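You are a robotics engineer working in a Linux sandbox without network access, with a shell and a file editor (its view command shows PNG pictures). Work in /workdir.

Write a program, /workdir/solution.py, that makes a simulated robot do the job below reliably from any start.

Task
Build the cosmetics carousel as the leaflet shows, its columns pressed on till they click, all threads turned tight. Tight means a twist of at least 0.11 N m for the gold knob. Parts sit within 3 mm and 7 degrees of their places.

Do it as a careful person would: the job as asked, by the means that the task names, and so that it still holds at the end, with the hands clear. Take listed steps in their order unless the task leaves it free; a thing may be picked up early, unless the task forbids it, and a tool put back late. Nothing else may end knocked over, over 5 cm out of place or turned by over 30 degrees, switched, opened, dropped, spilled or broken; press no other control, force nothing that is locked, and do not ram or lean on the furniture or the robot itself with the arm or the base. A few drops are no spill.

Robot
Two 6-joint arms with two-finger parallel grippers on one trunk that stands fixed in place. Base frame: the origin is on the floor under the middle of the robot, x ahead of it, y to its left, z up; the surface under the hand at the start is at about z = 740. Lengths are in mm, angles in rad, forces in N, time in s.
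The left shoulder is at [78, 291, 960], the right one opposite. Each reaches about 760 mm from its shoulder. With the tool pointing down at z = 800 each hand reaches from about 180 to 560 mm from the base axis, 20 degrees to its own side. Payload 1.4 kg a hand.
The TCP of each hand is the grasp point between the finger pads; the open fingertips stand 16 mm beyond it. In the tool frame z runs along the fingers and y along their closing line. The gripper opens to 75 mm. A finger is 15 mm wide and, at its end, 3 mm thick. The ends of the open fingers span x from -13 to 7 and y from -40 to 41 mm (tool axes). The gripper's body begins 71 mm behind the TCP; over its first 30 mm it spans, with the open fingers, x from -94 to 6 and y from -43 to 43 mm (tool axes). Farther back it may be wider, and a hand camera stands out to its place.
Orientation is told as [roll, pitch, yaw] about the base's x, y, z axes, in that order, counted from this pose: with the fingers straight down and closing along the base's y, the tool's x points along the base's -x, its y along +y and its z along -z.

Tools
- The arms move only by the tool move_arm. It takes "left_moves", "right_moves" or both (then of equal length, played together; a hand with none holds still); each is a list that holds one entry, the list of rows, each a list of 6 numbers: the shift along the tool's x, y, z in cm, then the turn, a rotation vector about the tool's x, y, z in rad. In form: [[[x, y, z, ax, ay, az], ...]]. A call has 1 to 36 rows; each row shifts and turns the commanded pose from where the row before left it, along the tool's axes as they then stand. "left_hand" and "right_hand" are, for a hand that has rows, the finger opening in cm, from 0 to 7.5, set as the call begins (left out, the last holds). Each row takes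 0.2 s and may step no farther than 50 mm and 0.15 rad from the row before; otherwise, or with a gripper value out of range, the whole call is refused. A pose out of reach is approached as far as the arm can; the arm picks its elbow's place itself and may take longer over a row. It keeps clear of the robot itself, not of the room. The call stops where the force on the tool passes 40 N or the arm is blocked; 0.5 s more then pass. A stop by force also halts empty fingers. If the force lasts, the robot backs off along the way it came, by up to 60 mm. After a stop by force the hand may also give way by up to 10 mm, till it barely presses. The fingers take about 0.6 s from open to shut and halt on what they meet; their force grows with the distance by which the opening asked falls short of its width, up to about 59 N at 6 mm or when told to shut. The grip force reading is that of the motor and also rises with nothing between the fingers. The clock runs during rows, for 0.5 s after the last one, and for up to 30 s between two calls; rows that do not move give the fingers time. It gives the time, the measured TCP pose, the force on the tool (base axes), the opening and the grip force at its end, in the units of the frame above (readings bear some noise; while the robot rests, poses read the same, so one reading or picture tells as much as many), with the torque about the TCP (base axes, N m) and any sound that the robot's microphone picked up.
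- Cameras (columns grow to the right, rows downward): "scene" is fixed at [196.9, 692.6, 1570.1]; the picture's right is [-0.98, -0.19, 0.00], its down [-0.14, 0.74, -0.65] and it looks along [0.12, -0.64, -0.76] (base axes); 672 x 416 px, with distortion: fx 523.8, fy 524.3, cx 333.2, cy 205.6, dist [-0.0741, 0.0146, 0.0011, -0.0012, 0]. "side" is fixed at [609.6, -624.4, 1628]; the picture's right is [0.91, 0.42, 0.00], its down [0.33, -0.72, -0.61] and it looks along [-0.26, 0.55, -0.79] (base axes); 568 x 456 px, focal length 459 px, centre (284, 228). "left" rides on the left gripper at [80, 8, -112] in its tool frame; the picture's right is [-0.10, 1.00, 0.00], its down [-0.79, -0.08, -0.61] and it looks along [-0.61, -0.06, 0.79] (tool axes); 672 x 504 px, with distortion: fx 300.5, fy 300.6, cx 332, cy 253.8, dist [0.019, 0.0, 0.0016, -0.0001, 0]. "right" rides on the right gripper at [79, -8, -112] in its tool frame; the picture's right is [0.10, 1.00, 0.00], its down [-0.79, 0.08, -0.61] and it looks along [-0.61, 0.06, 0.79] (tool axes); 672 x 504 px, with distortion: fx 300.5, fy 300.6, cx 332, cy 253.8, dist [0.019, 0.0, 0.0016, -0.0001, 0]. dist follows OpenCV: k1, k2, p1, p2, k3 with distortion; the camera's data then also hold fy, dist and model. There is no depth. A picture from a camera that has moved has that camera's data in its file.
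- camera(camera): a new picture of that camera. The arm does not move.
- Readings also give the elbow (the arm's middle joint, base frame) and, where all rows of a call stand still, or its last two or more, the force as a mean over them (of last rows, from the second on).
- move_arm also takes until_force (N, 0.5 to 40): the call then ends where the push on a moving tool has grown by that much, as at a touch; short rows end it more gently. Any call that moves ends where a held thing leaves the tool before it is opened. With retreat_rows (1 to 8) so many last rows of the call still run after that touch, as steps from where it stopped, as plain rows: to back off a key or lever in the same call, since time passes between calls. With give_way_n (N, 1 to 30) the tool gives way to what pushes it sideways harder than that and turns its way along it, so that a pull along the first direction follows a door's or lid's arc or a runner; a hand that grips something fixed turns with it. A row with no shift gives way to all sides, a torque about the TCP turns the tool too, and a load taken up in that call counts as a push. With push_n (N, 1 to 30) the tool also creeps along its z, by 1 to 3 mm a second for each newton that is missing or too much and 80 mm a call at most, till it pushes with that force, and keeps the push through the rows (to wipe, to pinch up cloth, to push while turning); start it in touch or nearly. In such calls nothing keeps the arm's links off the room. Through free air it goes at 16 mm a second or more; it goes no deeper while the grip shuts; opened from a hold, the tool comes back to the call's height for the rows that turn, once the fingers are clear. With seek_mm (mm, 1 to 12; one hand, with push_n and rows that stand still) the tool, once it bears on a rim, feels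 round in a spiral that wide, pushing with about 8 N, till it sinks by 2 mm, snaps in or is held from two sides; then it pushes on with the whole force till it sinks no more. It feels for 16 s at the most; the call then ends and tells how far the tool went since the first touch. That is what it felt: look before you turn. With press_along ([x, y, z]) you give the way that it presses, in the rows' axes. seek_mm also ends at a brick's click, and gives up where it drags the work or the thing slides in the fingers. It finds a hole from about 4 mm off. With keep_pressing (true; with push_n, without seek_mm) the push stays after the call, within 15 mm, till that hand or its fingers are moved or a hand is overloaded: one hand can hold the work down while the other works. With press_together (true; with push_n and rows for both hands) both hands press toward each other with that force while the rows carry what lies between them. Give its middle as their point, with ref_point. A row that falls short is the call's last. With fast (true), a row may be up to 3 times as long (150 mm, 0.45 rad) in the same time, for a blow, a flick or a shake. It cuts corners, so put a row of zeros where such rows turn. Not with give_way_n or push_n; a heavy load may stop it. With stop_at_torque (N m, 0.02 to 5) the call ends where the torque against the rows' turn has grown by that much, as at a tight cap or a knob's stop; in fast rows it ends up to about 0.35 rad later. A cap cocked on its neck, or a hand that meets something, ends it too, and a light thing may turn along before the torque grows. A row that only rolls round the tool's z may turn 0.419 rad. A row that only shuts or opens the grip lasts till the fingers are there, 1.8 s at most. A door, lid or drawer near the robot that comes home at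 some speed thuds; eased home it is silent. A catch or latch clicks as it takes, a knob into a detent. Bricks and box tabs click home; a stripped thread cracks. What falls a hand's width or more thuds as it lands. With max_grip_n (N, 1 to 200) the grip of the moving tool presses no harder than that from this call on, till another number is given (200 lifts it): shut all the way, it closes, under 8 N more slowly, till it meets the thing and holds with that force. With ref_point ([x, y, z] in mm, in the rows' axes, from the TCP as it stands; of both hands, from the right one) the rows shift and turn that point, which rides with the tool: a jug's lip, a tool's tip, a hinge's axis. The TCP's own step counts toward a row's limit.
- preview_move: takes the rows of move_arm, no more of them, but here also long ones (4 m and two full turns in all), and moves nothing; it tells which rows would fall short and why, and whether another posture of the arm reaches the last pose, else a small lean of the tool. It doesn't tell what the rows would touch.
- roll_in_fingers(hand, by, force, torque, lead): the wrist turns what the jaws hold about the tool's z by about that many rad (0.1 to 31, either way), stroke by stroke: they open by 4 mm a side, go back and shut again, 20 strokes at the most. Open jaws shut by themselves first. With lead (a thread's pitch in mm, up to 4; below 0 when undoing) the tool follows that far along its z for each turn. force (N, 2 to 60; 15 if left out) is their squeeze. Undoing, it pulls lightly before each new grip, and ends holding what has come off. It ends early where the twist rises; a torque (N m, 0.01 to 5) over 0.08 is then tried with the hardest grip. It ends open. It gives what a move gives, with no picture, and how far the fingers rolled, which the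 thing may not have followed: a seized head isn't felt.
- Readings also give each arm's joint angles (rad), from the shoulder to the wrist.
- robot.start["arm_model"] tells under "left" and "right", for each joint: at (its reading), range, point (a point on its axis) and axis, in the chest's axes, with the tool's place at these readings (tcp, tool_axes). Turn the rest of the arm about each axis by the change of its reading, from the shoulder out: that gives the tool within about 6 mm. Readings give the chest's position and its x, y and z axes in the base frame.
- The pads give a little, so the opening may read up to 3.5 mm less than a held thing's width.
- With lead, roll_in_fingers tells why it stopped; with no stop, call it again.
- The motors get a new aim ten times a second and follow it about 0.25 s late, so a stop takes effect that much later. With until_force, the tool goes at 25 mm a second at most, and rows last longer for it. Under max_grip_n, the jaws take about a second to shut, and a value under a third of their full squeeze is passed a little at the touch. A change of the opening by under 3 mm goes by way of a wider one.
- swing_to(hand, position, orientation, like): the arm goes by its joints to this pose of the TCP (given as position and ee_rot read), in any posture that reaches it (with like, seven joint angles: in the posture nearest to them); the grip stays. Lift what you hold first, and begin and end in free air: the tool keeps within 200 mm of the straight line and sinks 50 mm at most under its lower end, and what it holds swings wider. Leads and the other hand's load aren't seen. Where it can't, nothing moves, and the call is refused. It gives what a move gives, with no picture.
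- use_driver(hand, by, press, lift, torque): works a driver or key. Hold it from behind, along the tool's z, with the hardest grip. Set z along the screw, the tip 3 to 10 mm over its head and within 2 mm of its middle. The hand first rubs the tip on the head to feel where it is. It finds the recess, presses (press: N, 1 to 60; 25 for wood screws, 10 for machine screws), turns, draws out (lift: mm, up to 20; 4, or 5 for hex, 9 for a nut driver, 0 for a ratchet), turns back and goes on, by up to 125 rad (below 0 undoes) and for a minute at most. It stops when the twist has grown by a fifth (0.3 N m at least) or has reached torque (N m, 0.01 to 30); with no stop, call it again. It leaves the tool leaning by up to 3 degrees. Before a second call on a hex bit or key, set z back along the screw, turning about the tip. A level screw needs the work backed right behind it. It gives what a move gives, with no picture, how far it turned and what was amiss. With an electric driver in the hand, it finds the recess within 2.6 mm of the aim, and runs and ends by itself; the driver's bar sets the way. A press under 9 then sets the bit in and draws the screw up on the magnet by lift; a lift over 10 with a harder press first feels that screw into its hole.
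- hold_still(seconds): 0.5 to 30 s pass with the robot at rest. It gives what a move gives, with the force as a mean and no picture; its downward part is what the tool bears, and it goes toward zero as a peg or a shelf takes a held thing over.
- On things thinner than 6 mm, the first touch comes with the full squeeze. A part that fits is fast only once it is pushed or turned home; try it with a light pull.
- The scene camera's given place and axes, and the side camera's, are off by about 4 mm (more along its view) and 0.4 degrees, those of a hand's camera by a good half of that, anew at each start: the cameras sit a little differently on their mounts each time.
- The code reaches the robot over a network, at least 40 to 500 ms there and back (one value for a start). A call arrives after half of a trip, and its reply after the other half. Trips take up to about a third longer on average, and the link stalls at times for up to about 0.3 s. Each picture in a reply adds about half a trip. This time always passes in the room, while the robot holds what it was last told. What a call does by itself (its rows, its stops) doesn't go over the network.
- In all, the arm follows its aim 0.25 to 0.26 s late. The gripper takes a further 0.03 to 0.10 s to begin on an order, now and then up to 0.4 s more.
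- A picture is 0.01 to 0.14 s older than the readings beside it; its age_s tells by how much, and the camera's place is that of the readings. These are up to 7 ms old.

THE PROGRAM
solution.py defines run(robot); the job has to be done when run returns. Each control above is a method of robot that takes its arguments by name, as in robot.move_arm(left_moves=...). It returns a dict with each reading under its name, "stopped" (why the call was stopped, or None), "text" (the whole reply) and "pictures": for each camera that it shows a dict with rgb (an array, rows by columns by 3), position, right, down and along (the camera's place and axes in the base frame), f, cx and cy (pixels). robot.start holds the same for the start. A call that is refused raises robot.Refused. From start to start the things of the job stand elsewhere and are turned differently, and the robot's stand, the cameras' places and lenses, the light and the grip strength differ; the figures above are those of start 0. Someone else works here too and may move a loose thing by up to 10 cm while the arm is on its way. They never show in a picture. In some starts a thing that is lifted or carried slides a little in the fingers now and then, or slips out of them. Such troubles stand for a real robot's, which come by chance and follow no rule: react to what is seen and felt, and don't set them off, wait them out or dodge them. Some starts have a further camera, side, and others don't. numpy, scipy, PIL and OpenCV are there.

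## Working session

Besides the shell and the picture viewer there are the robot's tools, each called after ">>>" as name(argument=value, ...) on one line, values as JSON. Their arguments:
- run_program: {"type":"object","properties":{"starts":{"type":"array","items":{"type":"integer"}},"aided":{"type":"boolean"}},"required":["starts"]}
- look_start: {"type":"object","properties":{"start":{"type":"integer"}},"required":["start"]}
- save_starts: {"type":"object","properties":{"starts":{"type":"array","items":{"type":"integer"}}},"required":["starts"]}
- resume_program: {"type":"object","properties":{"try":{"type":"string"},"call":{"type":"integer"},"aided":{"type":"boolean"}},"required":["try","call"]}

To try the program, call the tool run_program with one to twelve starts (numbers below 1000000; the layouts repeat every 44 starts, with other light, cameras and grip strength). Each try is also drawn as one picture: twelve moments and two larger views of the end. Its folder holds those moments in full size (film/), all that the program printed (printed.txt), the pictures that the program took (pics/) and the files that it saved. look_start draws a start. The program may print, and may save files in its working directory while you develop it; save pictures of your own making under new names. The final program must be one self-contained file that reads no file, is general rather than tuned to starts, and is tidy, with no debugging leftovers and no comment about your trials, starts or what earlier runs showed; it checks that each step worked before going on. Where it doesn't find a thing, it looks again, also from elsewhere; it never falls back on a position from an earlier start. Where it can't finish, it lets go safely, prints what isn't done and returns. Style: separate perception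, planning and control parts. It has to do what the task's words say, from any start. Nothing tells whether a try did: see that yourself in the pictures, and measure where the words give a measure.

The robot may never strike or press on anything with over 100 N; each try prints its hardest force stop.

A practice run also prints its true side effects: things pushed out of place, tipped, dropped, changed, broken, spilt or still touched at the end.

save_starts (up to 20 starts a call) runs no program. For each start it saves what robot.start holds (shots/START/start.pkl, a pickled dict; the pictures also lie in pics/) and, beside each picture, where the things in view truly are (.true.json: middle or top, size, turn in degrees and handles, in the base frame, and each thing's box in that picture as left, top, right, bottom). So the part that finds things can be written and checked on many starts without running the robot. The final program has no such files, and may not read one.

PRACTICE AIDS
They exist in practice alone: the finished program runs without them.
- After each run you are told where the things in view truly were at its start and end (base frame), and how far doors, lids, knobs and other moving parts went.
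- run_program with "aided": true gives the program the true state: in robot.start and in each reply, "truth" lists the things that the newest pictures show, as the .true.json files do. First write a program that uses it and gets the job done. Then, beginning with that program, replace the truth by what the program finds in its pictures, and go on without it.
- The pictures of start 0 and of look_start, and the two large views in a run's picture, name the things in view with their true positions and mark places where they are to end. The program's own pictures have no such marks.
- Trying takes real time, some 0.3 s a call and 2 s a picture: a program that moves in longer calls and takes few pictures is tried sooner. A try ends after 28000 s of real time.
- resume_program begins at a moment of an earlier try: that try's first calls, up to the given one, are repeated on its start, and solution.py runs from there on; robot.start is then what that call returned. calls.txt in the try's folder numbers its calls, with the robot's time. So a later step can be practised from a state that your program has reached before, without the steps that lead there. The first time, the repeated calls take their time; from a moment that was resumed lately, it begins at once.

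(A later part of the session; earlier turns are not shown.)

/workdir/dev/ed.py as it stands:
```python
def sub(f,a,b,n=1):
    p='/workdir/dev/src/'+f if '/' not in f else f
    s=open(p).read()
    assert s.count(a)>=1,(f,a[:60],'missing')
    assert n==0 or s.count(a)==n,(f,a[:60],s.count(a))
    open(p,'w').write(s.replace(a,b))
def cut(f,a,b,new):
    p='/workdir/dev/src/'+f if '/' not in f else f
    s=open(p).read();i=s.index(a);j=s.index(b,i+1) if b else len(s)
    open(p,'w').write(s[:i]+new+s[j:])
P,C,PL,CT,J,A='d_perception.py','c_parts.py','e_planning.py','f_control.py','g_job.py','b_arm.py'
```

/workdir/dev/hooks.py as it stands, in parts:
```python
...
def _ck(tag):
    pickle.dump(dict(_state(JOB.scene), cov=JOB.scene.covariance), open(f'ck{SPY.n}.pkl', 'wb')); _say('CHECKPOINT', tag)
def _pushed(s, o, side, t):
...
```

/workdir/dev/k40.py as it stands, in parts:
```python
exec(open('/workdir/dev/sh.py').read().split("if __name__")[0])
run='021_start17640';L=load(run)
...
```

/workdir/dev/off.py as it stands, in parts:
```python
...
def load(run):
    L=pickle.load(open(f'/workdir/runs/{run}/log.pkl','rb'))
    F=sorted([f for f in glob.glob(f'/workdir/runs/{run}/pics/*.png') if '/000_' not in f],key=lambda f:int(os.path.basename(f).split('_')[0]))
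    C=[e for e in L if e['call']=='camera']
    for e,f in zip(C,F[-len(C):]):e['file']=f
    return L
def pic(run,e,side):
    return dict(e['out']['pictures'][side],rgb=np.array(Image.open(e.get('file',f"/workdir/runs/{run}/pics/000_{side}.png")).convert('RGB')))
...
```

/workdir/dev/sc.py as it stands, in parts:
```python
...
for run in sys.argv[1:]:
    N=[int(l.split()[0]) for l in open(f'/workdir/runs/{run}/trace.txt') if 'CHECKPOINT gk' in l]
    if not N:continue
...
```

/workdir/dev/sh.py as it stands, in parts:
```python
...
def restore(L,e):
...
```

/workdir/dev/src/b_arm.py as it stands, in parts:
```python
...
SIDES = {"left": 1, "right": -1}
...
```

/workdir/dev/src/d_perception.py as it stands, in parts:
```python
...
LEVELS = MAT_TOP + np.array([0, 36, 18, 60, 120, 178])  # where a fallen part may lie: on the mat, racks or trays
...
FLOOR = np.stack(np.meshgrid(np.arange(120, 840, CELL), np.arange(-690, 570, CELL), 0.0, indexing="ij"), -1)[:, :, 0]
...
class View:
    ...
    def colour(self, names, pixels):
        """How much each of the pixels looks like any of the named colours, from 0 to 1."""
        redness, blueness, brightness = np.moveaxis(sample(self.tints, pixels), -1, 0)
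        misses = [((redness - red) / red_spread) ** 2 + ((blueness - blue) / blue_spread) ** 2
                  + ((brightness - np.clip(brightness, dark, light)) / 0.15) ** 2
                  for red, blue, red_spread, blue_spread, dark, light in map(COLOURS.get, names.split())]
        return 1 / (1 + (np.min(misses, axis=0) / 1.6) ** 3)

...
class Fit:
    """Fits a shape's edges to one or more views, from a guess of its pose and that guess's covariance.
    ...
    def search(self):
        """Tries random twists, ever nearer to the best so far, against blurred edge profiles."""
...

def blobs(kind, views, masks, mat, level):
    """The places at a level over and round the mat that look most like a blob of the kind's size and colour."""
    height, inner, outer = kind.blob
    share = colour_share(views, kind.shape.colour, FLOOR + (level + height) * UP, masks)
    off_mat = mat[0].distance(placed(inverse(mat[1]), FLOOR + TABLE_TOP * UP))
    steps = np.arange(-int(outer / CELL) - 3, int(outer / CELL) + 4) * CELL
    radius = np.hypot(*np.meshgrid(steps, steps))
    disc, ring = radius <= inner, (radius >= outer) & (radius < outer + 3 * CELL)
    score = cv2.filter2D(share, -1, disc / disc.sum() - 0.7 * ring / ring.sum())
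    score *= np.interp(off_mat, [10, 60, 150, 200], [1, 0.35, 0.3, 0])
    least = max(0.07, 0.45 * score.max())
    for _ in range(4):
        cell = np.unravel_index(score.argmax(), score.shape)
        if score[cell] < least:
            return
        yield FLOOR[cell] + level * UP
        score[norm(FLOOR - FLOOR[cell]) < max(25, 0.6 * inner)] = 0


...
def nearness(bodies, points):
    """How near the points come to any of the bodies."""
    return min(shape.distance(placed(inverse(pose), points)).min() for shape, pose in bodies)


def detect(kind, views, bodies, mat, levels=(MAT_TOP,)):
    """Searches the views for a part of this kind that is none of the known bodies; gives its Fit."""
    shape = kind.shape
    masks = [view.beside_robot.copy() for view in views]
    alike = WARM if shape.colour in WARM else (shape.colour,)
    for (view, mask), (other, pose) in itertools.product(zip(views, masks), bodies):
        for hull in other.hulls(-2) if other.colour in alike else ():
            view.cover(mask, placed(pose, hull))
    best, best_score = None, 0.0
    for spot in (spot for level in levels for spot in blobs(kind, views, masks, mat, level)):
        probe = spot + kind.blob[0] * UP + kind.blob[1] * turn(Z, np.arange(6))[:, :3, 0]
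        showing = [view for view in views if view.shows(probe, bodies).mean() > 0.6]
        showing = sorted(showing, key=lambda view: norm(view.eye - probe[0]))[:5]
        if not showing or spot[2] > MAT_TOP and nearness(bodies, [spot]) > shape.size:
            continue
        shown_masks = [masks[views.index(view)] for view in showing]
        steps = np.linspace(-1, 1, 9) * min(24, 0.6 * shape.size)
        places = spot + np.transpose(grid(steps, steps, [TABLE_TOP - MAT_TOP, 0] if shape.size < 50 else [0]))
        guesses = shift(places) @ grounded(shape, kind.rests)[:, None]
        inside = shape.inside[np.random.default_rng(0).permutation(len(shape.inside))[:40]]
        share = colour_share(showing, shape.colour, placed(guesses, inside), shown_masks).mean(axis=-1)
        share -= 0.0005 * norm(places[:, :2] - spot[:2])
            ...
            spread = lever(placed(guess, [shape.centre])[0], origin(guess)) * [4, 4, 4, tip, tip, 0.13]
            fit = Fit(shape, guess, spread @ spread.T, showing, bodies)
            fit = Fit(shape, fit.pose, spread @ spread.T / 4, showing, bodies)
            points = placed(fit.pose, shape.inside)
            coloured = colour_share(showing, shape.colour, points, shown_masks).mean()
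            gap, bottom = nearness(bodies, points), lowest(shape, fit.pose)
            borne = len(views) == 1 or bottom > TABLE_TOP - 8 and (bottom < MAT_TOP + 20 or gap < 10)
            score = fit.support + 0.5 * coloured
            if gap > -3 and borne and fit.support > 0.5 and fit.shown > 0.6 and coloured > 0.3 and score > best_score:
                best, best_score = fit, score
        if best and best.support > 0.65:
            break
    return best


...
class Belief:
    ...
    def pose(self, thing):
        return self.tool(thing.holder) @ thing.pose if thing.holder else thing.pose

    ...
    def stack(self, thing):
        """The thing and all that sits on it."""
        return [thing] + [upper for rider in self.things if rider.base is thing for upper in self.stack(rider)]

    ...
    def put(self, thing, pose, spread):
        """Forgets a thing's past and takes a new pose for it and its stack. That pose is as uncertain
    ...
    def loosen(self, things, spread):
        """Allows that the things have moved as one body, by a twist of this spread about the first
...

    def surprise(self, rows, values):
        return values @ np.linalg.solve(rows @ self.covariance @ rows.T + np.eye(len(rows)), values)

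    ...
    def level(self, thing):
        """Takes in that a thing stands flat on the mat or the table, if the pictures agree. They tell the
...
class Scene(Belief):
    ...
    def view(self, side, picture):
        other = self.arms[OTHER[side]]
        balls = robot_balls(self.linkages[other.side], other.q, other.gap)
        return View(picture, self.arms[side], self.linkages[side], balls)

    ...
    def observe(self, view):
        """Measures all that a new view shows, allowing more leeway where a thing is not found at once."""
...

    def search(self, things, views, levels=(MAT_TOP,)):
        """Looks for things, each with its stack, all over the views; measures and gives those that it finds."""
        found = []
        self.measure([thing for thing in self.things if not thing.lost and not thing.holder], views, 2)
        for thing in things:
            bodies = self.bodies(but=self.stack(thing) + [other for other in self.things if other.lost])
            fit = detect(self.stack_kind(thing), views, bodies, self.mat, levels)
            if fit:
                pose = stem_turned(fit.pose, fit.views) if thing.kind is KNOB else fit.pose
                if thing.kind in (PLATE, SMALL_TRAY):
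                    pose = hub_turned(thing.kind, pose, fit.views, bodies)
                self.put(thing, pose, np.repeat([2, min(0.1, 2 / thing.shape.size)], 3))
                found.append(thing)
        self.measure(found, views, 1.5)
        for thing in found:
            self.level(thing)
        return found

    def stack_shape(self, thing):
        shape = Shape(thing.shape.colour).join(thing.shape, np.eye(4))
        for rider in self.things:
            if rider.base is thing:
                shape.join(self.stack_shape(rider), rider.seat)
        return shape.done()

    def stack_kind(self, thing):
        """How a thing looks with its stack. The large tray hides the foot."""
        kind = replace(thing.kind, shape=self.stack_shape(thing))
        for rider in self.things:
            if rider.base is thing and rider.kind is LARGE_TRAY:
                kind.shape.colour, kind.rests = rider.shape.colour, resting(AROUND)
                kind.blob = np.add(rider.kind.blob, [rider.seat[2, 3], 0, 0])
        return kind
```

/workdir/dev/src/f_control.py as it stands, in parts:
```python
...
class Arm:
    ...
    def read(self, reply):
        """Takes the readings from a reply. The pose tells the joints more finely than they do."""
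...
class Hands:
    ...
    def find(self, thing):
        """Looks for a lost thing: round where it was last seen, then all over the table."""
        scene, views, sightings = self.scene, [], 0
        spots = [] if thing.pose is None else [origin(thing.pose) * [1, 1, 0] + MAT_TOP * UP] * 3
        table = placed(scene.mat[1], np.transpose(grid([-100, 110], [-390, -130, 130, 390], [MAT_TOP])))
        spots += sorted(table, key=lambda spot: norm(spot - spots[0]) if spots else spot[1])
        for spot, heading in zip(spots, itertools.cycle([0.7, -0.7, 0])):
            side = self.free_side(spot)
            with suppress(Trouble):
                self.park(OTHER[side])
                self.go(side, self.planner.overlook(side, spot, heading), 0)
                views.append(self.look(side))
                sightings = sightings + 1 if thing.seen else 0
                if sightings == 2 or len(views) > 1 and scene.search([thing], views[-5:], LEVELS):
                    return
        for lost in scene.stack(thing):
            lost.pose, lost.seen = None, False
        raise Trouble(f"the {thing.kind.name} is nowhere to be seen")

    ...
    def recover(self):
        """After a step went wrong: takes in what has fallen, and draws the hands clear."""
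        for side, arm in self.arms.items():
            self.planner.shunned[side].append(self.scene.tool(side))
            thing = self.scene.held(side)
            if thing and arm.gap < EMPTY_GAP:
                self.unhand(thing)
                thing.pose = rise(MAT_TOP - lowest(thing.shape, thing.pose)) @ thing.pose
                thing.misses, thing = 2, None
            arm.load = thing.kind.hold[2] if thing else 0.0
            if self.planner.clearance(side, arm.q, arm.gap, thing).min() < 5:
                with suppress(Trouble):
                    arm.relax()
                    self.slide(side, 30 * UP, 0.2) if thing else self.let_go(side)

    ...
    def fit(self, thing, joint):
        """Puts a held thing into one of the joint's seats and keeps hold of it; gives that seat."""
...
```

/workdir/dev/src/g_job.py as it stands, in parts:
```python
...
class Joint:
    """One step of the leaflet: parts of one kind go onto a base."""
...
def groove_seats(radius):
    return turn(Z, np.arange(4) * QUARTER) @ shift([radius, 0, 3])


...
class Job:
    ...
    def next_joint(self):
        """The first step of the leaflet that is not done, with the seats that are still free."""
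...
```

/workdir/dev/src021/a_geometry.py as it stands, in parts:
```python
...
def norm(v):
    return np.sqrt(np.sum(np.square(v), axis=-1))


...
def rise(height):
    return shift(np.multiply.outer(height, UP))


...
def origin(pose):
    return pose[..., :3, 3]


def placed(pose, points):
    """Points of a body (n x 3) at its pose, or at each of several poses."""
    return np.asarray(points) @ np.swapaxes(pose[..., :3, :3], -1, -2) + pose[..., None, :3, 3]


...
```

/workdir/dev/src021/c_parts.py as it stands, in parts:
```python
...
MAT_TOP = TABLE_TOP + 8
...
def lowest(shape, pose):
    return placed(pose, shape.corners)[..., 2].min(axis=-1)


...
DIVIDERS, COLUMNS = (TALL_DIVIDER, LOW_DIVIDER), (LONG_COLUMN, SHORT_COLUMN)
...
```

View /workdir/dev/m.png

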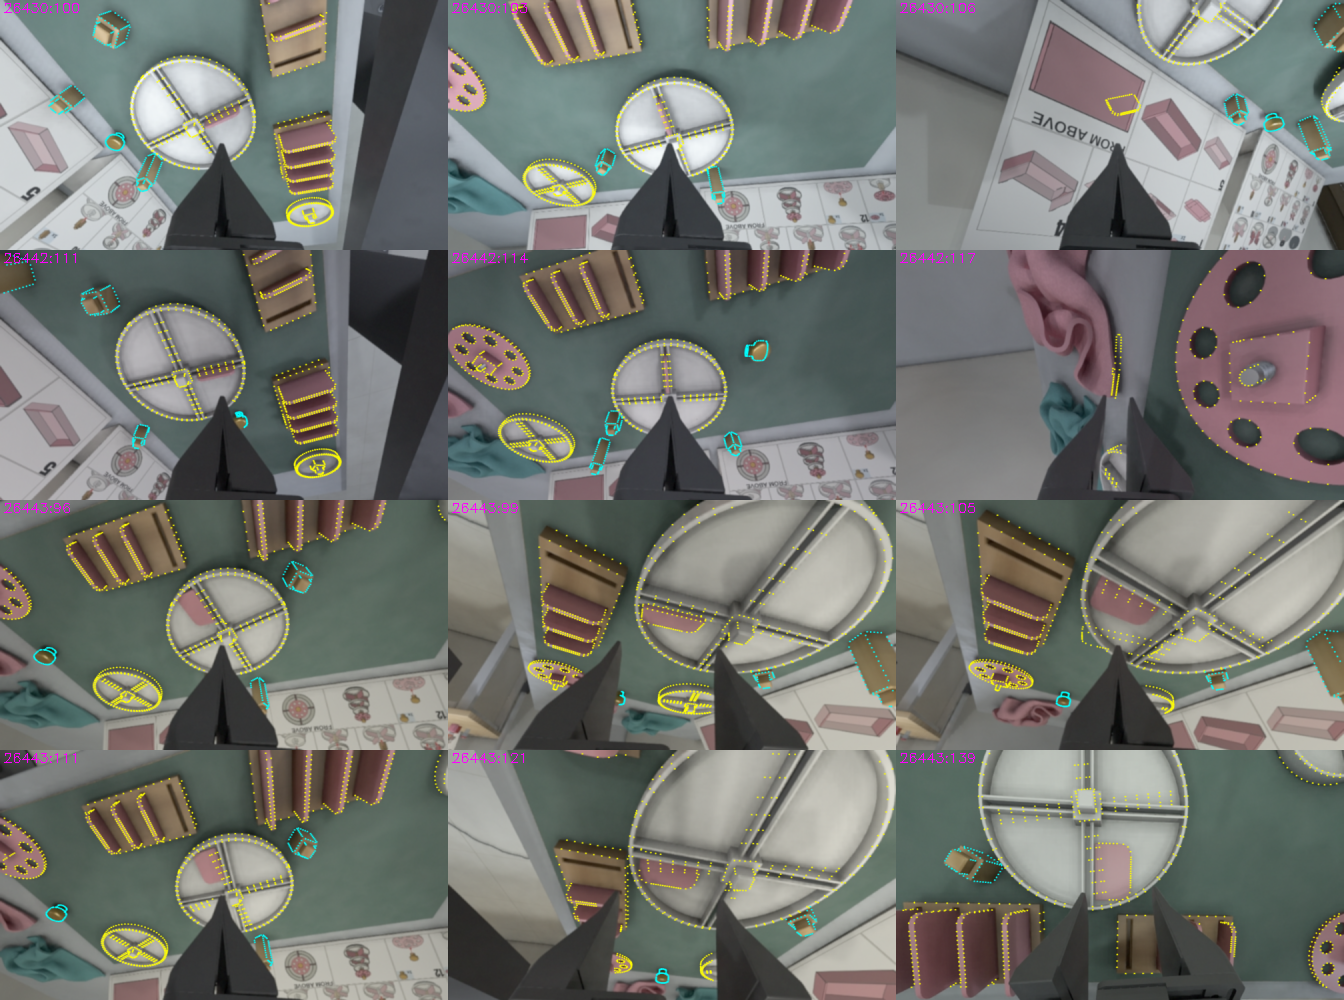

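```bash
cd /workdir; for r in 26440 26401 26431 26433 26435 26436 26402; do echo == $r; awk '/DROP|left the tool/{f=1} f' runs/022_start$r/trace.txt | grep -v "turns\|  look\|press\|CHECK\|practice\|(14,)\|(0,)" | cut -c1-120 | head -30; done
```

```text
== 26440
86 198s DROP td5 10 18 [383. -49. 813.]
95 213s TRANSFER td5 [384. -46. 747.] r 4 tilt 5  incl 5 
100 222s   grip (34.9,) 35.0
102 224s TROUBLE the fingers did not close on the tall divider
104 230s TRANSFER td5 [387. -46. 748.] l 4 tilt 27  incl 9 
107 237s TROUBLE the tall divider is not where it was
115 256s TRANSFER td5 [387. -45. 744.] r 4 tilt 8  incl 8 
125 274s   grip (0, 200) 0.2
126 275s   grip (17.0,) 17.0
128 278s SPIN -23
128 278s TROUBLE the fingers did not close on the tall divider
128 278s TRANSFER td5 [387. -45. 744.] r 4 tilt 29  incl 9 
131 283s TROUBLE the tall divider is not where it was
137 296s SEARCH td5 (array([387., -28., 776.]), array([0.02, 0.06, 1.  ]))
137 296s TRANSFER td5 [387. -28. 776.] r 4 tilt 4  incl 4 
142 310s   grip (0, 200) 3.3
150 331s ACROSS True [ 0.57  0.17 -0.16 -0.19  0.15 -0.13]
160 342s   low 0.5
163 344s   short 0.3 [-0.2 -0.1  0.4]
163 344s   short 0.3 [-0.2 -0.1  0.4]
166 349s   grip (17.3,) 17.3
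169 351s OK [ 0.14 -0.    0.36  0.13  1.55 -0.13]
== 26401
83 202s DROP ld10 11 20 [365.   2. 815.]
94 224s SEARCH ld10 (array([354.,  -5., 778.]), array([0.01, 0.24, 0.97]))
94 224s TRANSFER ld10 [354.  -5. 778.] l 4 tilt 15  incl -13 
99 237s   grip (0, 200) 2.9
106 253s ACROSS True [ 2.09 -0.14  2.71  0.03  0.48  0.17]
114 268s   low 1.1
117 270s   short 2.3 [ 0.5 -0.3  1. ]
117 270s   short 2.3 [ 0.5 -0.3  1. ]
120 276s   grip (16.9,) 16.7
131 292s TROUBLE the low divider does not sit in its place
133 301s TRANSFER ld10 [352.   0. 766.] l 4 tilt 11  incl 6 
139 314s   grip (0, 200) 3.1
146 328s ACROSS True [ 0.24  0.07 -0.06 -0.03  0.65 -0.15]
152 336s   low 0.6
155 339s   short 2.7 [-0.5 -1.2  0.4]
155 339s   short 2.7 [-0.5 -1.2  0.4]
158 344s   grip (17.1,) 17.2
161 347s OK [ 2.29 -0.61 -0.14 -3.08  0.03  0.64]
== 26431
87 204s DROP td5 10 20 [442. -87. 815.]
96 218s SEARCH td5 (array([442., -84., 791.]), array([ 0.07,  1.  , -0.02]))
96 218s TRANSFER lt1 [500. -87. 772.] r 14 tilt 23  incl 0 
101 228s   grip (0, 200) 13.1
102 234s SPIN -48
103 235s   grip (31.1,) 31.0
105 237s TROUBLE no hand can bring the tall divider to its place
111 256s SEARCH td5 (array([463., -41., 792.]), array([ 0.06,  1.  , -0.01]))
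111 256s TRANSFER td5 [463. -41. 792.] r 57.7 tilt 33  incl -5 via [-1.  0.  0.]
124 284s   grip (0, 200) 56.7
132 305s   grip (74.7,) 74.9
134 308s TRANSFER td5 [ 477. -268.  784.] r 4 tilt 30  incl 0 
141 323s   grip (0, 200) 2.9
149 344s ACROSS True [ 0.81 -0.13 -0.68 -0.04  1.08 -0.25]
160 356s   low 1.8 -0.3
163 358s   short 1.5 [-1.5  0.2  0.7]
163 358s   short 1.5 [-1.5  0.2  0.7]
166 362s   grip (16.9,) 17.2
169 365s OK [-0.64  0.13  0.77 -0.01  0.13  0.04]
== 26433
89 224s DROP ld10 17 19 [359. -85. 794.]
98 240s SEARCH ld10 (array([ 698., -396.,  744.]), array([0.24, 0.94, 0.24]))
98 240s TROUBLE no hand can bring the low divider to its place
104 264s SEARCH ld10 (array([598., -65., 804.]), array([0.17, 0.76, 0.62]))
106 278s TRANSFER ld10 [598. -65. 804.] l 33.7 tilt 48  incl 35 via [-1.  0.  0.]
110 288s TROUBLE the low divider is not where it was
119 312s SEARCH ld10 (array([369., -93., 782.]), array([-0.  , -0.08,  1.  ]))
121 319s TRANSFER ld10 [369. -93. 782.] l 4 tilt 23  incl -4 
129 335s   grip (0, 200) 3.0
137 354s ACROSS True [-0.85  0.01  1.28 -0.06 -1.8   0.31]
150 372s   low 3.2 0.0
153 374s   short 3.5 [-1.4  0.8  0.5]
153 374s   short 3.5 [-1.4  0.8  0.5]
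156 380s   grip (16.8,) 16.9
167 394s OK [-2.91 -0.11  0.36 -0.39  0.03 -0.34]
== 26435
89 195s DROP td8 17 23 [ 380. -199.  806.]
98 209s TRANSFER td8 [ 378. -200.  744.] r 4 tilt 7  incl 5 
101 214s TROUBLE the tall divider is not where it was
107 225s SEARCH td8 (array([ 379., -199.,  775.]), array([-0.  ,  0.06,  1.  ]))
107 225s TRANSFER td8 [ 379. -199.  775.] r 4 tilt 30  incl 3 
114 237s   grip (0, 200) 3.0
121 253s ACROSS True [ 0.04  0.07 -1.23 -0.11  0.6   0.1 ]
131 264s   low 4.2 3.7
134 267s   short 15.0 [0.  0.3 7.3]
134 267s   short 15.0 [0.  0.3 7.3]
138 272s ACROSS True [ 0.03  0.05  0.77 -0.03 -0.33  0.08]
155 290s   low 1.0
158 292s   short 2.5 [ 0.2  0.3 -0.3]
158 292s   short 2.5 [ 0.2  0.3 -0.3]
161 297s   grip (17.0,) 17.1
164 300s OK [ 0.66 -0.09  1.47  0.47 -1.98  0.12]
== 26436
92 218s DROP td8 17 18 [ 420. -172.  793.]
103 244s SLIDE True
103 244s ACROSS True [ 4.38  0.69 15.29 -0.89  3.2  -0.51]
127 274s   low 1.8 -3.1
130 277s   short 5.1 [0.1 0.2 1.6]
130 277s   short 5.1 [0.1 0.2 1.6]
133 282s   grip (16.5,) 16.9
140 291s OK [ 0.66  0.45  0.3   0.29 -0.17  0.21]
== 26402
125 270s DROP td5 9 19 [420. -96. 816.]
134 284s SEARCH td5 (array([ 431., -101.,  780.]), array([0.03, 0.07, 1.  ]))
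134 284s TRANSFER td5 [ 431. -101.  780.] r 4 tilt 32  incl 4 
139 294s   grip (0, 200) 2.9
146 310s ACROSS True [-0.29  4.34  6.51 -2.19  3.06  6.01]
158 326s   low 1.7 -0.4
161 328s   short 1.7 [1.3 0.1 1.2]
161 328s   short 1.7 [1.3 0.1 1.2]
164 332s   grip (17.0,) 17.0
167 334s OK [-0.11  0.18  1.93  0.25 -0.99 -0.42]
```

```bash
cd /workdir; cat > dev/fd.py <<'EOF'
# fd.py RUN[:n,n]... : replays the searches for lost things
import sys;_a=sys.argv[:];sys.argv=['x']
exec(open('/workdir/dev/sh.py').read())
import re
_d=detect
def detect(*a,**k):
    global FIT
    FIT=_d(*a,**k);return FIT
for arg in _a[1:]:
    run,_,only=arg.partition(':');L=load(run);lines=open(f'/workdir/runs/{run}/trace.txt').read().split('\n');looks=[]
    for l in lines:
        w=l.split()
        if len(w)<3:continue
        if w[2]=='look':looks.append(int(w[0]))
        elif w[2]=='SEARCH':
            if only and w[0] not in only.split(','):continue
            E=[e for e in L if e['n'] in looks[-5:] and 'state' in e];V=[restore(L,e).scene.view(e['side'],pic(run,e,e['side'])) for e in E]
            job=restore(L,E[-1]);sc=job.scene;t=sc.things[int(re.sub(r'\D','',w[3]))];t0=time.time();was=None if t.pose is None else origin(t.pose).round()
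            j=job.next_joint()
            if run.startswith('022') and t.kind in DIVIDERS:j=Joint(t.kind,groove_seats(49.6),11.7,.7,30,sc.things[1])
            f=sc.search([t],V,LEVELS) if not hasattr(sc,'seek') else sc.seek(t,V,j.base.pose@j.seats if j.kind is t.kind else [])
            print(run[4:],w[0],w[3],len(V),'was',was,'->',(origin(t.pose).round(),t.pose[2,:3].round(1),'sup %.2f shown %.2f nv %d'%(FIT.support,FIT.shown,len(FIT.seen))) if f else None,'%.0fs'%(time.time()-t0),flush=True)
        elif w[2]=='TROUBLE' or w[2]=='CHECKPOINT':looks=[]
EOF
(python dev/fd.py 022_start264{40,01,31,33,35,36,02} 022_start26443:96,111 > /tmp/m1.txt 2>&1 & python dev/fd.py 022_start26430:103,118,127,133,139 022_start26442:114,123,138,147,153 > /tmp/m2.txt 2>&1; wait); cat /tmp/m1.txt /tmp/m2.txt | sed 's/array//g'; grep -c SEARCH runs/0{17,18,21}_*/trace.txt | grep -v ":0"
```

```text
start26440 137 td5 2 was [392. -33. 744.] -> (([387., -28., 776.]), ([0. , 0.1, 1. ]), 'sup 0.88 shown 0.66 nv 2') 1s
start26401 94 ld10 2 was [364.   2. 750.] -> (([351., -11., 779.]), ([0. , 0.4, 0.9]), 'sup 0.58 shown 1.00 nv 2') 1s
start26431 96 td5 2 was [443. -86. 750.] -> (([441., -84., 791.]), ([ 0.1,  1. , -0. ]), 'sup 0.71 shown 1.00 nv 2') 1s
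start26431 111 td5 2 was [441. -84. 791.] -> (([463., -41., 792.]), ([ 0.1,  1. , -0. ]), 'sup 0.73 shown 0.95 nv 2') 1s
start26433 98 ld10 2 was [359. -86. 750.] -> (([ 698., -396.,  744.]), ([0.2, 0.9, 0.2]), 'sup 0.95 shown 1.00 nv 1') 1s
start26433 104 ld10 2 was [ 698. -396.  744.] -> (([598., -65., 804.]), ([0.2, 0.8, 0.6]), 'sup 0.64 shown 0.82 nv 1') 3s
start26433 119 ld10 2 was [598. -65. 804.] -> (([369., -93., 782.]), ([-0. , -0.1,  1. ]), 'sup 0.92 shown 0.83 nv 1') 1s
start26435 107 td8 2 was [ 380. -202.  744.] -> (([ 379., -199.,  775.]), ([-0. ,  0.1,  1. ]), 'sup 0.84 shown 0.77 nv 2') 1s
start26402 134 td5 2 was [426. -91. 752.] -> (([ 431., -100.,  781.]), ([0. , 0.1, 1. ]), 'sup 0.56 shown 0.95 nv 2') 2s
start26443 96 ld13 2 was [ 379. -182.  750.] -> (([ 361., -193.,  790.]), ([ 0. ,  0.9, -0.4]), 'sup 0.77 shown 0.96 nv 2') 1s
start26443 111 ld13 2 was [ 358. -187.  763.] -> (([ 362., -183.,  776.]), ([0., 1., 0.]), 'sup 0.91 shown 0.65 nv 2') 1s
start26430 103 ld10 2 was [ 344. -143.  750.] -> (([638., 332., 755.]), ([-0.1,  1. , -0.2]), 'sup 0.68 shown 0.63 nv 1') 1s
start26430 118 ld10 5 was [ 671. -389.  747.] -> (([ 339., -582.,  745.]), ([0.2, 1. , 0. ]), 'sup 0.63 shown 0.66 nv 1') 3s
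start26430 127 ld10 2 was [ 339. -582.  745.] -> (([ 662., -506.,  741.]), ([0.1, 1. , 0.1]), 'sup 0.75 shown 0.72 nv 1') 2s
start26430 133 ld10 2 was [ 662. -506.  741.] -> (([ 666., -300.,  739.]), ([-0. ,  0.4,  0.9]), 'sup 0.82 shown 1.00 nv 1') 1s
start26430 139 ld10 2 was [ 666. -300.  739.] -> (([ 690., -301.,  747.]), ([-0.2,  0.8,  0.6]), 'sup 0.50 shown 1.00 nv 2') 3s
start26442 114 ld10 2 was [ 395. -159.  750.] -> (([ 379., -553.,  740.]), ([0.2, 0.8, 0.5]), 'sup 0.64 shown 0.66 nv 1') 2s
start26442 123 ld10 2 was [ 379. -553.  740.] -> (([ 691., -461.,  736.]), ([0. , 0.8, 0.6]), 'sup 0.50 shown 1.00 nv 1') 2s
start26442 138 ld10 5 was [ 690. -458.  735.] -> (([ 380., -583.,  747.]), ([-0.2,  1. , -0.2]), 'sup 0.51 shown 1.00 nv 1') 3s
start26442 147 ld10 2 was [ 380. -574.  749.] -> (([ 698., -529.,  750.]), ([-0. ,  0.1,  1. ]), 'sup 0.79 shown 0.98 nv 1') 1s
start26442 153 ld10 2 was [ 698. -530.  750.] -> (([ 394., -654.,  755.]), ([0.1, 0.3, 1. ]), 'sup 0.55 shown 0.84 nv 1') 2s
runs/017_start8814/trace.txt:1
runs/017_start8816/trace.txt:1
runs/017_start8822/trace.txt:1
runs/017_start8824/trace.txt:2
runs/017_start8832/trace.txt:1
runs/018_start13222/trace.txt:2
runs/018_start13226/trace.txt:1
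runs/018_start13238/trace.txt:3
runs/018_start13239/trace.txt:7
runs/018_start13241/trace.txt:2
runs/021_start17622/trace.txt:2
runs/021_start17639/trace.txt:2
```

```bash
cd /workdir; cat > /tmp/e.py <<'EOF'
exec(open('/workdir/dev/ed.py').read())
sub(P,'''def blobs(kind, views, masks, mat, level):
    """The places at a level over and round the mat that look most like a blob of the kind's size and colour."""''',
'''def blobs(kind, views, masks, mat, level, near):
    """The places at a level over and round the mat that look most like a blob of the kind's size and colour."""''')
sub(P,'''    least = max(0.07, 0.45 * score.max())
''','''    if near is not None:
        score *= np.interp(norm((FLOOR - near)[..., :2]), [80, 200], [2, 0.7])
    least = max(0.07, 0.45 * score.max())
''')
sub(P,'''def detect(kind, views, bodies, mat, levels=(MAT_TOP,)):
    """Searches the views for a part of this kind that is none of the known bodies; gives its Fit."""
    shape = kind.shape
''','''def detect(kind, views, bodies, mat, near=None):
    """Searches the views for a part of this kind that is none of the known bodies; gives its Fit. A part
    that has gone astray near a place may lie on other parts, and counts as found only if two views show it."""
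    shape, (levels, least_views) = kind.shape, ([MAT_TOP], 1) if near is None else (LEVELS, 2)
''')
sub(P,'blobs(kind, views, masks, mat, level))','blobs(kind, views, masks, mat, level, near))')
sub(P,'if not showing or spot[2] > MAT_TOP','if len(showing) < least_views or spot[2] > MAT_TOP')
sub(P,'''            if gap > -3 and borne and fit.support > 0.5 and fit.shown > 0.6 and coloured > 0.3 and score > best_score:
''','''            plain = len(fit.seen) >= least_views and fit.support > 0.5 and fit.shown > 0.6 and coloured > 0.3
            if plain and borne and gap > (-5.5 if kind in DIVIDERS else -3) and score > best_score:
''')
sub(P,'def search(self, things, views, levels=(MAT_TOP,)):','def search(self, things, views, near=None):')
sub(P,'self.mat, levels)','self.mat, near)')
sub(P,'''    def surprise(self, rows, values):''','''    def fall(self, thing):
        """Takes in that a thing has fallen. It is likeliest to be on whatever lay beneath it."""
        bodies = self.bodies(but=[thing])
        while lowest(thing.shape, thing.pose) > MAT_TOP and nearness(bodies, placed(thing.pose, thing.shape.inside)) > 0:
            thing.pose = rise(-1) @ thing.pose
        self.loosen([thing], [3, 3, 5, 0.06, 0.06, 0.1])
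        thing.misses = 2

    def surprise(self, rows, values):''')
sub(CT,'''                thing.pose = rise(MAT_TOP - lowest(thing.shape, thing.pose)) @ thing.pose
                thing.misses, thing = 2, None
''','''                self.scene.fall(thing)
                thing = None
''')
sub(CT,'''scene.search([thing], views[-5:], LEVELS):
                    return
''','''scene.search([thing], views[-5:], spot):
                    return scene.level(thing)
''')
sub('/workdir/dev/fd.py',"sc.search([t],V,LEVELS) if not hasattr(sc,'seek') else sc.seek(t,V,j.base.pose@j.seats if j.kind is t.kind else [])","sc.search([t],V,V[-1].eye+(lambda d:d*(748-V[-1].eye[2])/d[2])(V[-1].pose[:3,:3]@[0,-.25,1]))")
EOF
python /tmp/e.py; (python dev/fd.py 022_start264{40,01,31,33,35,36,02} 022_start26443:96,111 > /tmp/m1.txt 2>&1 & python dev/fd.py 022_start26430:103,118,127,133,139 022_start26442:114,123,138,147,153 > /tmp/m2.txt 2>&1; wait); cat /tmp/m1.txt /tmp/m2.txt | sed 's/array//g'; grep SEARCH runs/0{17,18,21}_*/trace.txt | sed 's/array//g; s/runs.//; s/.trace.txt//'
```

```text
start26440 137 td5 2 was [392. -33. 744.] -> (([387., -28., 776.]), ([0. , 0.1, 1. ]), 'sup 0.88 shown 0.66 nv 2') 1s
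start26401 94 ld10 2 was [364.   2. 750.] -> (([355.,   3., 779.]), ([ 0. , -0.1,  1. ]), 'sup 0.71 shown 0.94 nv 2') 1s
start26431 96 td5 2 was [443. -86. 750.] -> (([441., -84., 791.]), ([ 0.1,  1. , -0. ]), 'sup 0.71 shown 1.00 nv 2') 1s
start26431 111 td5 2 was [441. -84. 791.] -> (([463., -41., 792.]), ([ 0.1,  1. , -0. ]), 'sup 0.73 shown 0.95 nv 2') 1s
start26433 98 ld10 2 was [359. -86. 750.] -> (([369., -90., 780.]), ([-0.2,  0.1,  1. ]), 'sup 0.65 shown 0.98 nv 2') 2s
start26433 104 ld10 2 was [ 698. -396.  744.] -> None 3s
start26433 119 ld10 2 was [598. -65. 804.] -> None 1s
start26435 107 td8 2 was [ 380. -202.  744.] -> (([ 379., -199.,  775.]), ([-0. ,  0.1,  1. ]), 'sup 0.84 shown 0.77 nv 2') 1s
start26402 134 td5 2 was [426. -91. 752.] -> (([ 431., -100.,  781.]), ([0. , 0.1, 1. ]), 'sup 0.56 shown 0.95 nv 2') 4s
start26443 96 ld13 2 was [ 379. -182.  750.] -> (([ 361., -193.,  790.]), ([ 0. ,  0.9, -0.4]), 'sup 0.77 shown 0.96 nv 2') 1s
start26443 111 ld13 2 was [ 358. -187.  763.] -> (([ 362., -183.,  776.]), ([0., 1., 0.]), 'sup 0.91 shown 0.65 nv 2') 1s
start26430 103 ld10 2 was [ 344. -143.  750.] -> (([ 332., -142.,  775.]), ([0. , 0.4, 0.9]), 'sup 0.58 shown 0.86 nv 2') 2s
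start26430 118 ld10 5 was [ 671. -389.  747.] -> None 4s
start26430 127 ld10 2 was [ 339. -582.  745.] -> (([ 336., -590.,  733.]), ([-0.2,  0.3,  1. ]), 'sup 0.53 shown 1.00 nv 2') 2s
start26430 133 ld10 2 was [ 662. -506.  741.] -> (([ 630., -518.,  757.]), ([-0.4,  0.1,  0.9]), 'sup 0.55 shown 1.00 nv 2') 2s
start26430 139 ld10 2 was [ 666. -300.  739.] -> (([ 698., -310.,  750.]), ([-0.1,  1. ,  0.3]), 'sup 0.54 shown 1.00 nv 2') 2s
start26442 114 ld10 2 was [ 395. -159.  750.] -> (([ 395., -140.,  761.]), ([-0. ,  0.6,  0.8]), 'sup 0.62 shown 0.66 nv 2') 2s
start26442 123 ld10 2 was [ 379. -553.  740.] -> None 3s
start26442 138 ld10 5 was [ 690. -458.  735.] -> None 3s
start26442 147 ld10 2 was [ 380. -574.  749.] -> (([ 384., -543.,  750.]), ([0.3, 0.9, 0.3]), 'sup 0.53 shown 1.00 nv 2') 2s
start26442 153 ld10 2 was [ 698. -530.  750.] -> None 2s
017_start8814:54 150s SEARCH gk19 (([ 404., -242.,  748.]), np.float64(0.0))
017_start8816:476 968s SEARCH sc18 (([298., 162., 762.]), np.float64(1.7))
017_start8822:39 129s SEARCH gr15 (([ 605., -288.,  748.]), np.float64(0.0))
017_start8824:468 945s SEARCH st14 (([458., 264., 748.]), np.float64(0.0))
017_start8824:563 1166s SEARCH gk19 (([720., -92., 740.]), np.float64(0.0))
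017_start8832:48 133s SEARCH gr15 (([ 459., -215.,  748.]), np.float64(0.0))
018_start13222:39 107s SEARCH gr15 (([ 632., -304.,  748.]), np.float64(0.0))
018_start13222:618 1092s SEARCH gk19 (([ 435., -364.,  755.]), np.float64(1.3))
018_start13226:574 1031s SEARCH gk19 (([381.,  29., 748.]), np.float64(0.0))
018_start13238:36 101s SEARCH gr15 (([ 478., -185.,  748.]), np.float64(0.0))
018_start13238:74 166s SEARCH sc18 (([581., -79., 753.]), np.float64(1.3))
018_start13238:112 243s SEARCH bp3 (([ 418., -339.,  748.]), np.float64(0.0))
018_start13239:61 148s SEARCH gk19 (([546.,  26., 748.]), np.float64(0.0))
018_start13239:576 976s SEARCH sc17 (([ 731., -167.,  751.]), np.float64(1.6))
018_start13239:593 1017s SEARCH sc17 (([ 715., -130.,  748.]), np.float64(1.6))
018_start13239:600 1041s SEARCH sc17 (([ 715., -131.,  747.]), np.float64(1.6))
018_start13239:606 1063s SEARCH sc17 (([ 718., -130.,  747.]), np.float64(1.6))
018_start13239:612 1086s SEARCH sc17 (([ 717., -129.,  745.]), np.float64(1.6))
018_start13239:618 1107s SEARCH sc17 (([ 698., -187.,  781.]), np.float64(2.2))
018_start13241:473 839s SEARCH sc18 (([711.,  92., 746.]), np.float64(0.2))
018_start13241:555 994s SEARCH gk19 (([714., -42., 740.]), np.float64(0.0))
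021_start17622:81 228s SEARCH gk19 (([ 763., -101.,  750.]), np.float64(1.4))
021_start17622:337 843s SEARCH gk19 (([ 766., -101.,  751.]), np.float64(1.3))
021_start17639:340 673s SEARCH gk19 (([530.,  26., 764.]), np.float64(1.6))
021_start17639:349 714s SEARCH gk19 (([546.,  26., 748.]), np.float64(0.0))
```

```bash
cd /workdir; cat > /tmp/e.py <<'EOF'
exec(open('/workdir/dev/ed.py').read())
sub(P,'''may lie on other parts, and counts as found only if two views show it."""
    shape, (levels, least_views) = kind.shape, ([MAT_TOP], 1) if near is None else (LEVELS, 2)
''','''may lie on other parts, and counts as found only if several views agree."""
    shape, (levels, least_views) = kind.shape, ([MAT_TOP], 1) if near is None else (LEVELS, 2)
''')
sub(P,'''            plain = len(fit.seen) >= least_views and fit.support > 0.5 and fit.shown > 0.6 and coloured > 0.3
''','''            agreed = near is None or len(fit.seen) >= least_views + (fit.support < 0.66)
            plain = agreed and fit.support > 0.5 and fit.shown > 0.6 and coloured > 0.3
''')
EOF
python /tmp/e.py; cat > dev/fl.py <<'EOF'
import sys;_a=sys.argv[:];sys.argv=['x']
exec(open('/workdir/dev/sh.py').read())
import re
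for run in _a[1:]:
    L=load(run);l=[l for l in open(f'/workdir/runs/{run}/trace.txt') if 'DROP' in l][0];w=l.replace('[',' ').replace(']',' ').split();n=int(w[0]);z=float(w[-1])
    E=[e for e in L if e['n']>n and 'state' in e][:2];job=restore(L,E[0]);sc=job.scene;t=sc.things[int(w[3][2:])]
    if t.holder:continue
    t.pose=rise(z-t.pose[2,3])@t.pose;sc.put(t,t.pose,[1,1,1.5,.03,.03,.04]);sc.fall(t);o=[origin(t.pose).round()]
    for e in E:
        for k in SIDES:vars(sc.arms[k]).update(e['state']['arms'][k])
        sc.observe(sc.view(e['side'],pic(run,e,e['side'])));o+=[t.seen,origin(t.pose).round(),t.pose[2,:3].round(1)]
    print(run,*o)
EOF
(python dev/fl.py 022_start264{30,42,40,01,31,33,35,02,43} > /tmp/m1.txt 2>&1 & python dev/fd.py 017_start88{14,16,22,24,32} 018_start132{22,26,38,41} 018_start13239:61,576 021_start17639 > /tmp/m2.txt 2>&1; wait); cat /tmp/m1.txt /tmp/m2.txt | sed 's/array//g'
```

```text
022_start26430 [ 344. -143.  787.] True [ 345. -144.  775.] [-0. -0.  1.] True [ 345. -145.  776.] [-0.  0.  1.]
022_start26442 [ 395. -159.  786.] True [ 394. -159.  775.] [-0.  0.  1.] True [ 394. -160.  775.] [-0.  0.  1.]
022_start26440 [383. -56. 788.] True [381. -52. 776.] [ 0. -0.  1.] True [381. -52. 775.] [ 0. -0.  1.]
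022_start26401 [364.   2. 786.] True [361.   3. 787.] [-0.1  0.   1. ] True [356.   4. 777.] [-0. -0.  1.]
022_start26431 [443. -86. 772.] False [443. -86. 772.] [0. 0. 1.] False [443. -86. 772.] [0. 0. 1.]
022_start26433 [359. -86. 787.] True [365. -88. 791.] [-0.  -0.1  1. ] True [365. -80. 788.] [-0.  -0.1  1. ]
022_start26435 [ 379. -200.  788.] True [ 372. -201.  792.] [-0.1 -0.1  1. ] False [ 372. -201.  792.] [-0.1 -0.1  1. ]
022_start26402 [426. -91. 785.] True [426. -97. 780.] [0.  0.2 1. ] True [426. -97. 779.] [0.  0.1 1. ]
022_start26443 [ 379. -182.  787.] True [ 378. -188.  782.] [0.1 0.2 1. ] False [ 378. -188.  782.] [0.1 0.2 1. ]
start8814 54 gk19 2 was [ 392. -250.  764.] -> (([ 404., -242.,  748.]), ([-0.,  0.,  1.]), 'sup 0.89 shown 1.00 nv 2') 1s
start8816 476 sc18 2 was [340. 144. 759.] -> (([299., 162., 761.]), ([-1. , -0.1, -0.1]), 'sup 0.68 shown 1.00 nv 2') 1s
Traceback (most recent call last):
  File "/workdir/dev/fd.py", line 10, in <module>
    run,_,only=arg.partition(':');L=load(run);lines=open(f'/workdir/runs/{run}/trace.txt').read().split('\n');looks=[]
                                    ~~~~^^^^^
  File "<string>", line 8, in load
FileNotFoundError: [Errno 2] No such file or directory: '/workdir/runs/017_start8822/log.pkl'
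```

```bash
cd /workdir; (python dev/fd.py 017_start88{24,32} 018_start132{22,26} > /tmp/m1.txt 2>&1 & python dev/fd.py 018_start132{38,41} 018_start13239:61,576 021_start17639 > /tmp/m2.txt 2>&1; wait); cat /tmp/m1.txt /tmp/m2.txt | sed 's/array//g'; for r in 26422 26466; do grep -v "turns\|  look\|press\|CHECK" runs/022_start$r/trace.txt | tail -9; done
```

```text
start8824 468 st14 2 was [392. 338. 748.] -> (([458., 264., 748.]), ([ 0., -0.,  1.]), 'sup 0.91 shown 1.00 nv 2') 1s
start8824 563 gk19 3 was [734. -99. 742.] -> None 1s
start8832 48 gr15 2 was [ 516. -152.  748.] -> (([ 459., -215.,  748.]), ([ 0., -0.,  1.]), 'sup 0.84 shown 1.00 nv 2') 0s
start13222 39 gr15 2 was [ 541. -313.  748.] -> (([ 632., -304.,  748.]), ([-0.,  0.,  1.]), 'sup 0.84 shown 1.00 nv 2') 0s
start13222 618 gk19 2 was [ 441. -380.  746.] -> (([ 435., -364.,  755.]), ([-1. ,  0. ,  0.3]), 'sup 0.69 shown 1.00 nv 2') 1s
start13226 574 gk19 2 was [372.  44. 768.] -> (([381.,  29., 748.]), ([-0.,  0.,  1.]), 'sup 0.79 shown 1.00 nv 2') 1s
start13238 36 gr15 2 was None -> None 0s
start13238 74 sc18 4 was None -> (([ 546., -127.,  755.]), ([-1., -0.,  0.]), 'sup 0.69 shown 1.00 nv 2') 1s
start13238 112 bp3 5 was None -> (([ 417., -338.,  748.]), ([0., 0., 1.]), 'sup 0.79 shown 0.92 nv 2') 2s
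start13241 473 sc18 2 was [718.  82. 740.] -> None 1s
start13241 555 gk19 2 was [710. -44. 740.] -> None 1s
start13239 61 gk19 2 was [533.  38. 765.] -> (([546.,  26., 748.]), ([ 0., -0.,  1.]), 'sup 0.86 shown 1.00 nv 2') 1s
start13239 576 sc17 2 was [ 712. -134.  750.] -> None 1s
start17639 340 gk19 2 was [534.  39. 765.] -> (([530.,  26., 764.]), ([-1., -0.,  0.]), 'sup 0.88 shown 1.00 nv 2') 1s
start17639 349 gk19 2 was [529.  26. 764.] -> (([546.,  26., 748.]), ([ 0., -0.,  1.]), 'sup 0.87 shown 1.00 nv 2') 1s
46 130s   short 0.0 [1.7 1.  0.6]
49 134s   grip (74.9,) 74.8
51 137s OK [-0.09  0.41 -0.11  0.02 -0.14  0.1 ]
51 137s TRANSFER sc18 [677. -76. 748.] r 22 tilt 45 skew0.35 incl 0 via [0. 0. 1.]
58 156s   grip (0, 200) 21.1
66 174s   grip (38.9,) 38.9
68 177s TRANSFER gk19 [ 756. -119.  748.] r 27 tilt 56  incl -21 via [0. 0. 1.]
74 212s   grip (0, 200) 26.0
82 230s   grip (44.0,) 44.2
48 123s   short 0.1 [2.1 0.2 1.3]
51 127s   grip (74.8,) 74.7
53 130s OK [ 0.14  0.06  0.23 -0.01 -0.01  0.04]
53 130s TRANSFER sc18 [677. -75. 748.] r 22 tilt 45 skew0.35 incl 0 via [0. 0. 1.]
59 144s   grip (0, 200) 21.0
67 160s   grip (39.0,) 39.0
69 163s TRANSFER gk19 [ 757. -118.  748.] r 27 tilt 56  incl -21 via [0. 0. 1.]
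77 197s   grip (0, 200) 26.4
85 214s   grip (44.4,) 44.5
```

```bash
cd /workdir; cat > /tmp/e.py <<'EOF'
exec(open('/workdir/dev/ed.py').read())
sub(P,'''may lie on other parts, and counts as found only if several views agree."""
    shape, (levels, least_views) = kind.shape, ([MAT_TOP], 1) if near is None else (LEVELS, 2)
''','''may lie on other parts. Much looks like a divider in a single view."""
    shape, levels = kind.shape, [MAT_TOP] if near is None else LEVELS
''')
sub(P,'agreed = near is None or len(fit.seen) >= least_views + (fit.support < 0.66)','agreed = kind not in DIVIDERS or len(fit.seen) >= (2 if fit.support > 0.66 else 3)')
sub(P,'if len(showing) < least_views or spot[2]','if not showing or spot[2]')
EOF
python /tmp/e.py; (python dev/fd.py 017_start8824 018_start13241 > /tmp/m1.txt 2>&1 & python dev/fd.py 018_start13238 018_start13239:576 022_start26430:103 022_start26442:114 > /tmp/m2.txt 2>&1; wait); cat /tmp/m1.txt /tmp/m2.txt | sed 's/array//g'
```

```text
start8824 468 st14 2 was [392. 338. 748.] -> (([458., 264., 748.]), ([ 0., -0.,  1.]), 'sup 0.91 shown 1.00 nv 2') 0s
start8824 563 gk19 3 was [734. -99. 742.] -> (([717., -98., 740.]), ([-0., -0.,  1.]), 'sup 0.58 shown 1.00 nv 2') 1s
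start13241 473 sc18 2 was [718.  82. 740.] -> (([713.,  90., 765.]), ([-1. , -0. , -0.2]), 'sup 0.71 shown 1.00 nv 1') 1s
start13241 555 gk19 2 was [710. -44. 740.] -> (([714., -42., 740.]), ([ 0., -0.,  1.]), 'sup 0.71 shown 1.00 nv 1') 1s
start13238 36 gr15 2 was None -> (([ 478., -185.,  748.]), ([0., 0., 1.]), 'sup 0.81 shown 1.00 nv 1') 0s
start13238 74 sc18 4 was None -> (([ 546., -127.,  755.]), ([-1., -0.,  0.]), 'sup 0.69 shown 1.00 nv 2') 1s
start13238 112 bp3 5 was None -> (([ 417., -338.,  748.]), ([0., 0., 1.]), 'sup 0.79 shown 0.92 nv 2') 1s
start13239 576 sc17 2 was [ 712. -134.  750.] -> (([ 731., -167.,  751.]), ([-1., -0., -0.]), 'sup 0.54 shown 1.00 nv 1') 2s
start26430 103 ld10 2 was [ 344. -143.  750.] -> (([ 332., -142.,  775.]), ([0. , 0.4, 0.9]), 'sup 0.58 shown 0.86 nv 2') 1s
start26442 114 ld10 2 was [ 395. -159.  750.] -> (([ 395., -140.,  761.]), ([-0. ,  0.6,  0.8]), 'sup 0.62 shown 0.66 nv 2') 1s
```

```bash
cd /workdir; cat > /tmp/e.py <<'EOF'
exec(open('/workdir/dev/ed.py').read())
sub(P,'''        kind = replace(thing.kind, shape=self.stack_shape(thing))
''','''        if len(self.stack(thing)) == 1:
            return thing.kind
        kind = replace(thing.kind, shape=self.stack_shape(thing))
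''')
sub(P,'if not showing or spot[2] > MAT_TOP and nearness(bodies, [spot]) > shape.size:','if not showing or spot[2] > MAT_TOP and (len(showing) < 2 or nearness(bodies, [spot]) > shape.size):')
EOF
python /tmp/e.py; (python dev/fd.py 018_start13241 022_start26402 022_start26401 022_start26433:98 > /tmp/m1.txt 2>&1 & python dev/fd.py 022_start26430:103,127,133,139 022_start26442:114,147 > /tmp/m2.txt 2>&1; wait); cat /tmp/m1.txt /tmp/m2.txt | sed 's/array//g'; python dev/sh.py big 018_start13241 470 473
```

```text
start13241 473 sc18 2 was [718.  82. 740.] -> (([713.,  90., 765.]), ([-1. , -0. , -0.2]), 'sup 0.71 shown 1.00 nv 1') 1s
start13241 555 gk19 2 was [710. -44. 740.] -> (([714., -42., 740.]), ([ 0., -0.,  1.]), 'sup 0.71 shown 1.00 nv 1') 1s
start26402 134 td5 2 was [426. -91. 752.] -> (([ 436., -111.,  778.]), ([-0. , -0.1,  1. ]), 'sup 0.69 shown 0.73 nv 2') 1s
start26401 94 ld10 2 was [364.   2. 750.] -> (([355.,   1., 776.]), ([-0. , -0.1,  1. ]), 'sup 0.84 shown 0.82 nv 2') 0s
start26433 98 ld10 2 was [359. -86. 750.] -> (([365., -85., 775.]), ([ 0., -0.,  1.]), 'sup 0.86 shown 0.73 nv 2') 1s
start26430 103 ld10 2 was [ 344. -143.  750.] -> (([ 345., -145.,  775.]), ([-0., -0.,  1.]), 'sup 0.86 shown 0.68 nv 2') 1s
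start26430 127 ld10 2 was [ 339. -582.  745.] -> None 2s
start26430 133 ld10 2 was [ 662. -506.  741.] -> None 2s
start26430 139 ld10 2 was [ 666. -300.  739.] -> None 2s
start26442 114 ld10 2 was [ 395. -159.  750.] -> (([ 394., -160.,  775.]), ([-0.,  0.,  1.]), 'sup 0.87 shown 0.73 nv 2') 0s
start26442 147 ld10 2 was [ 380. -574.  749.] -> None 2s
```

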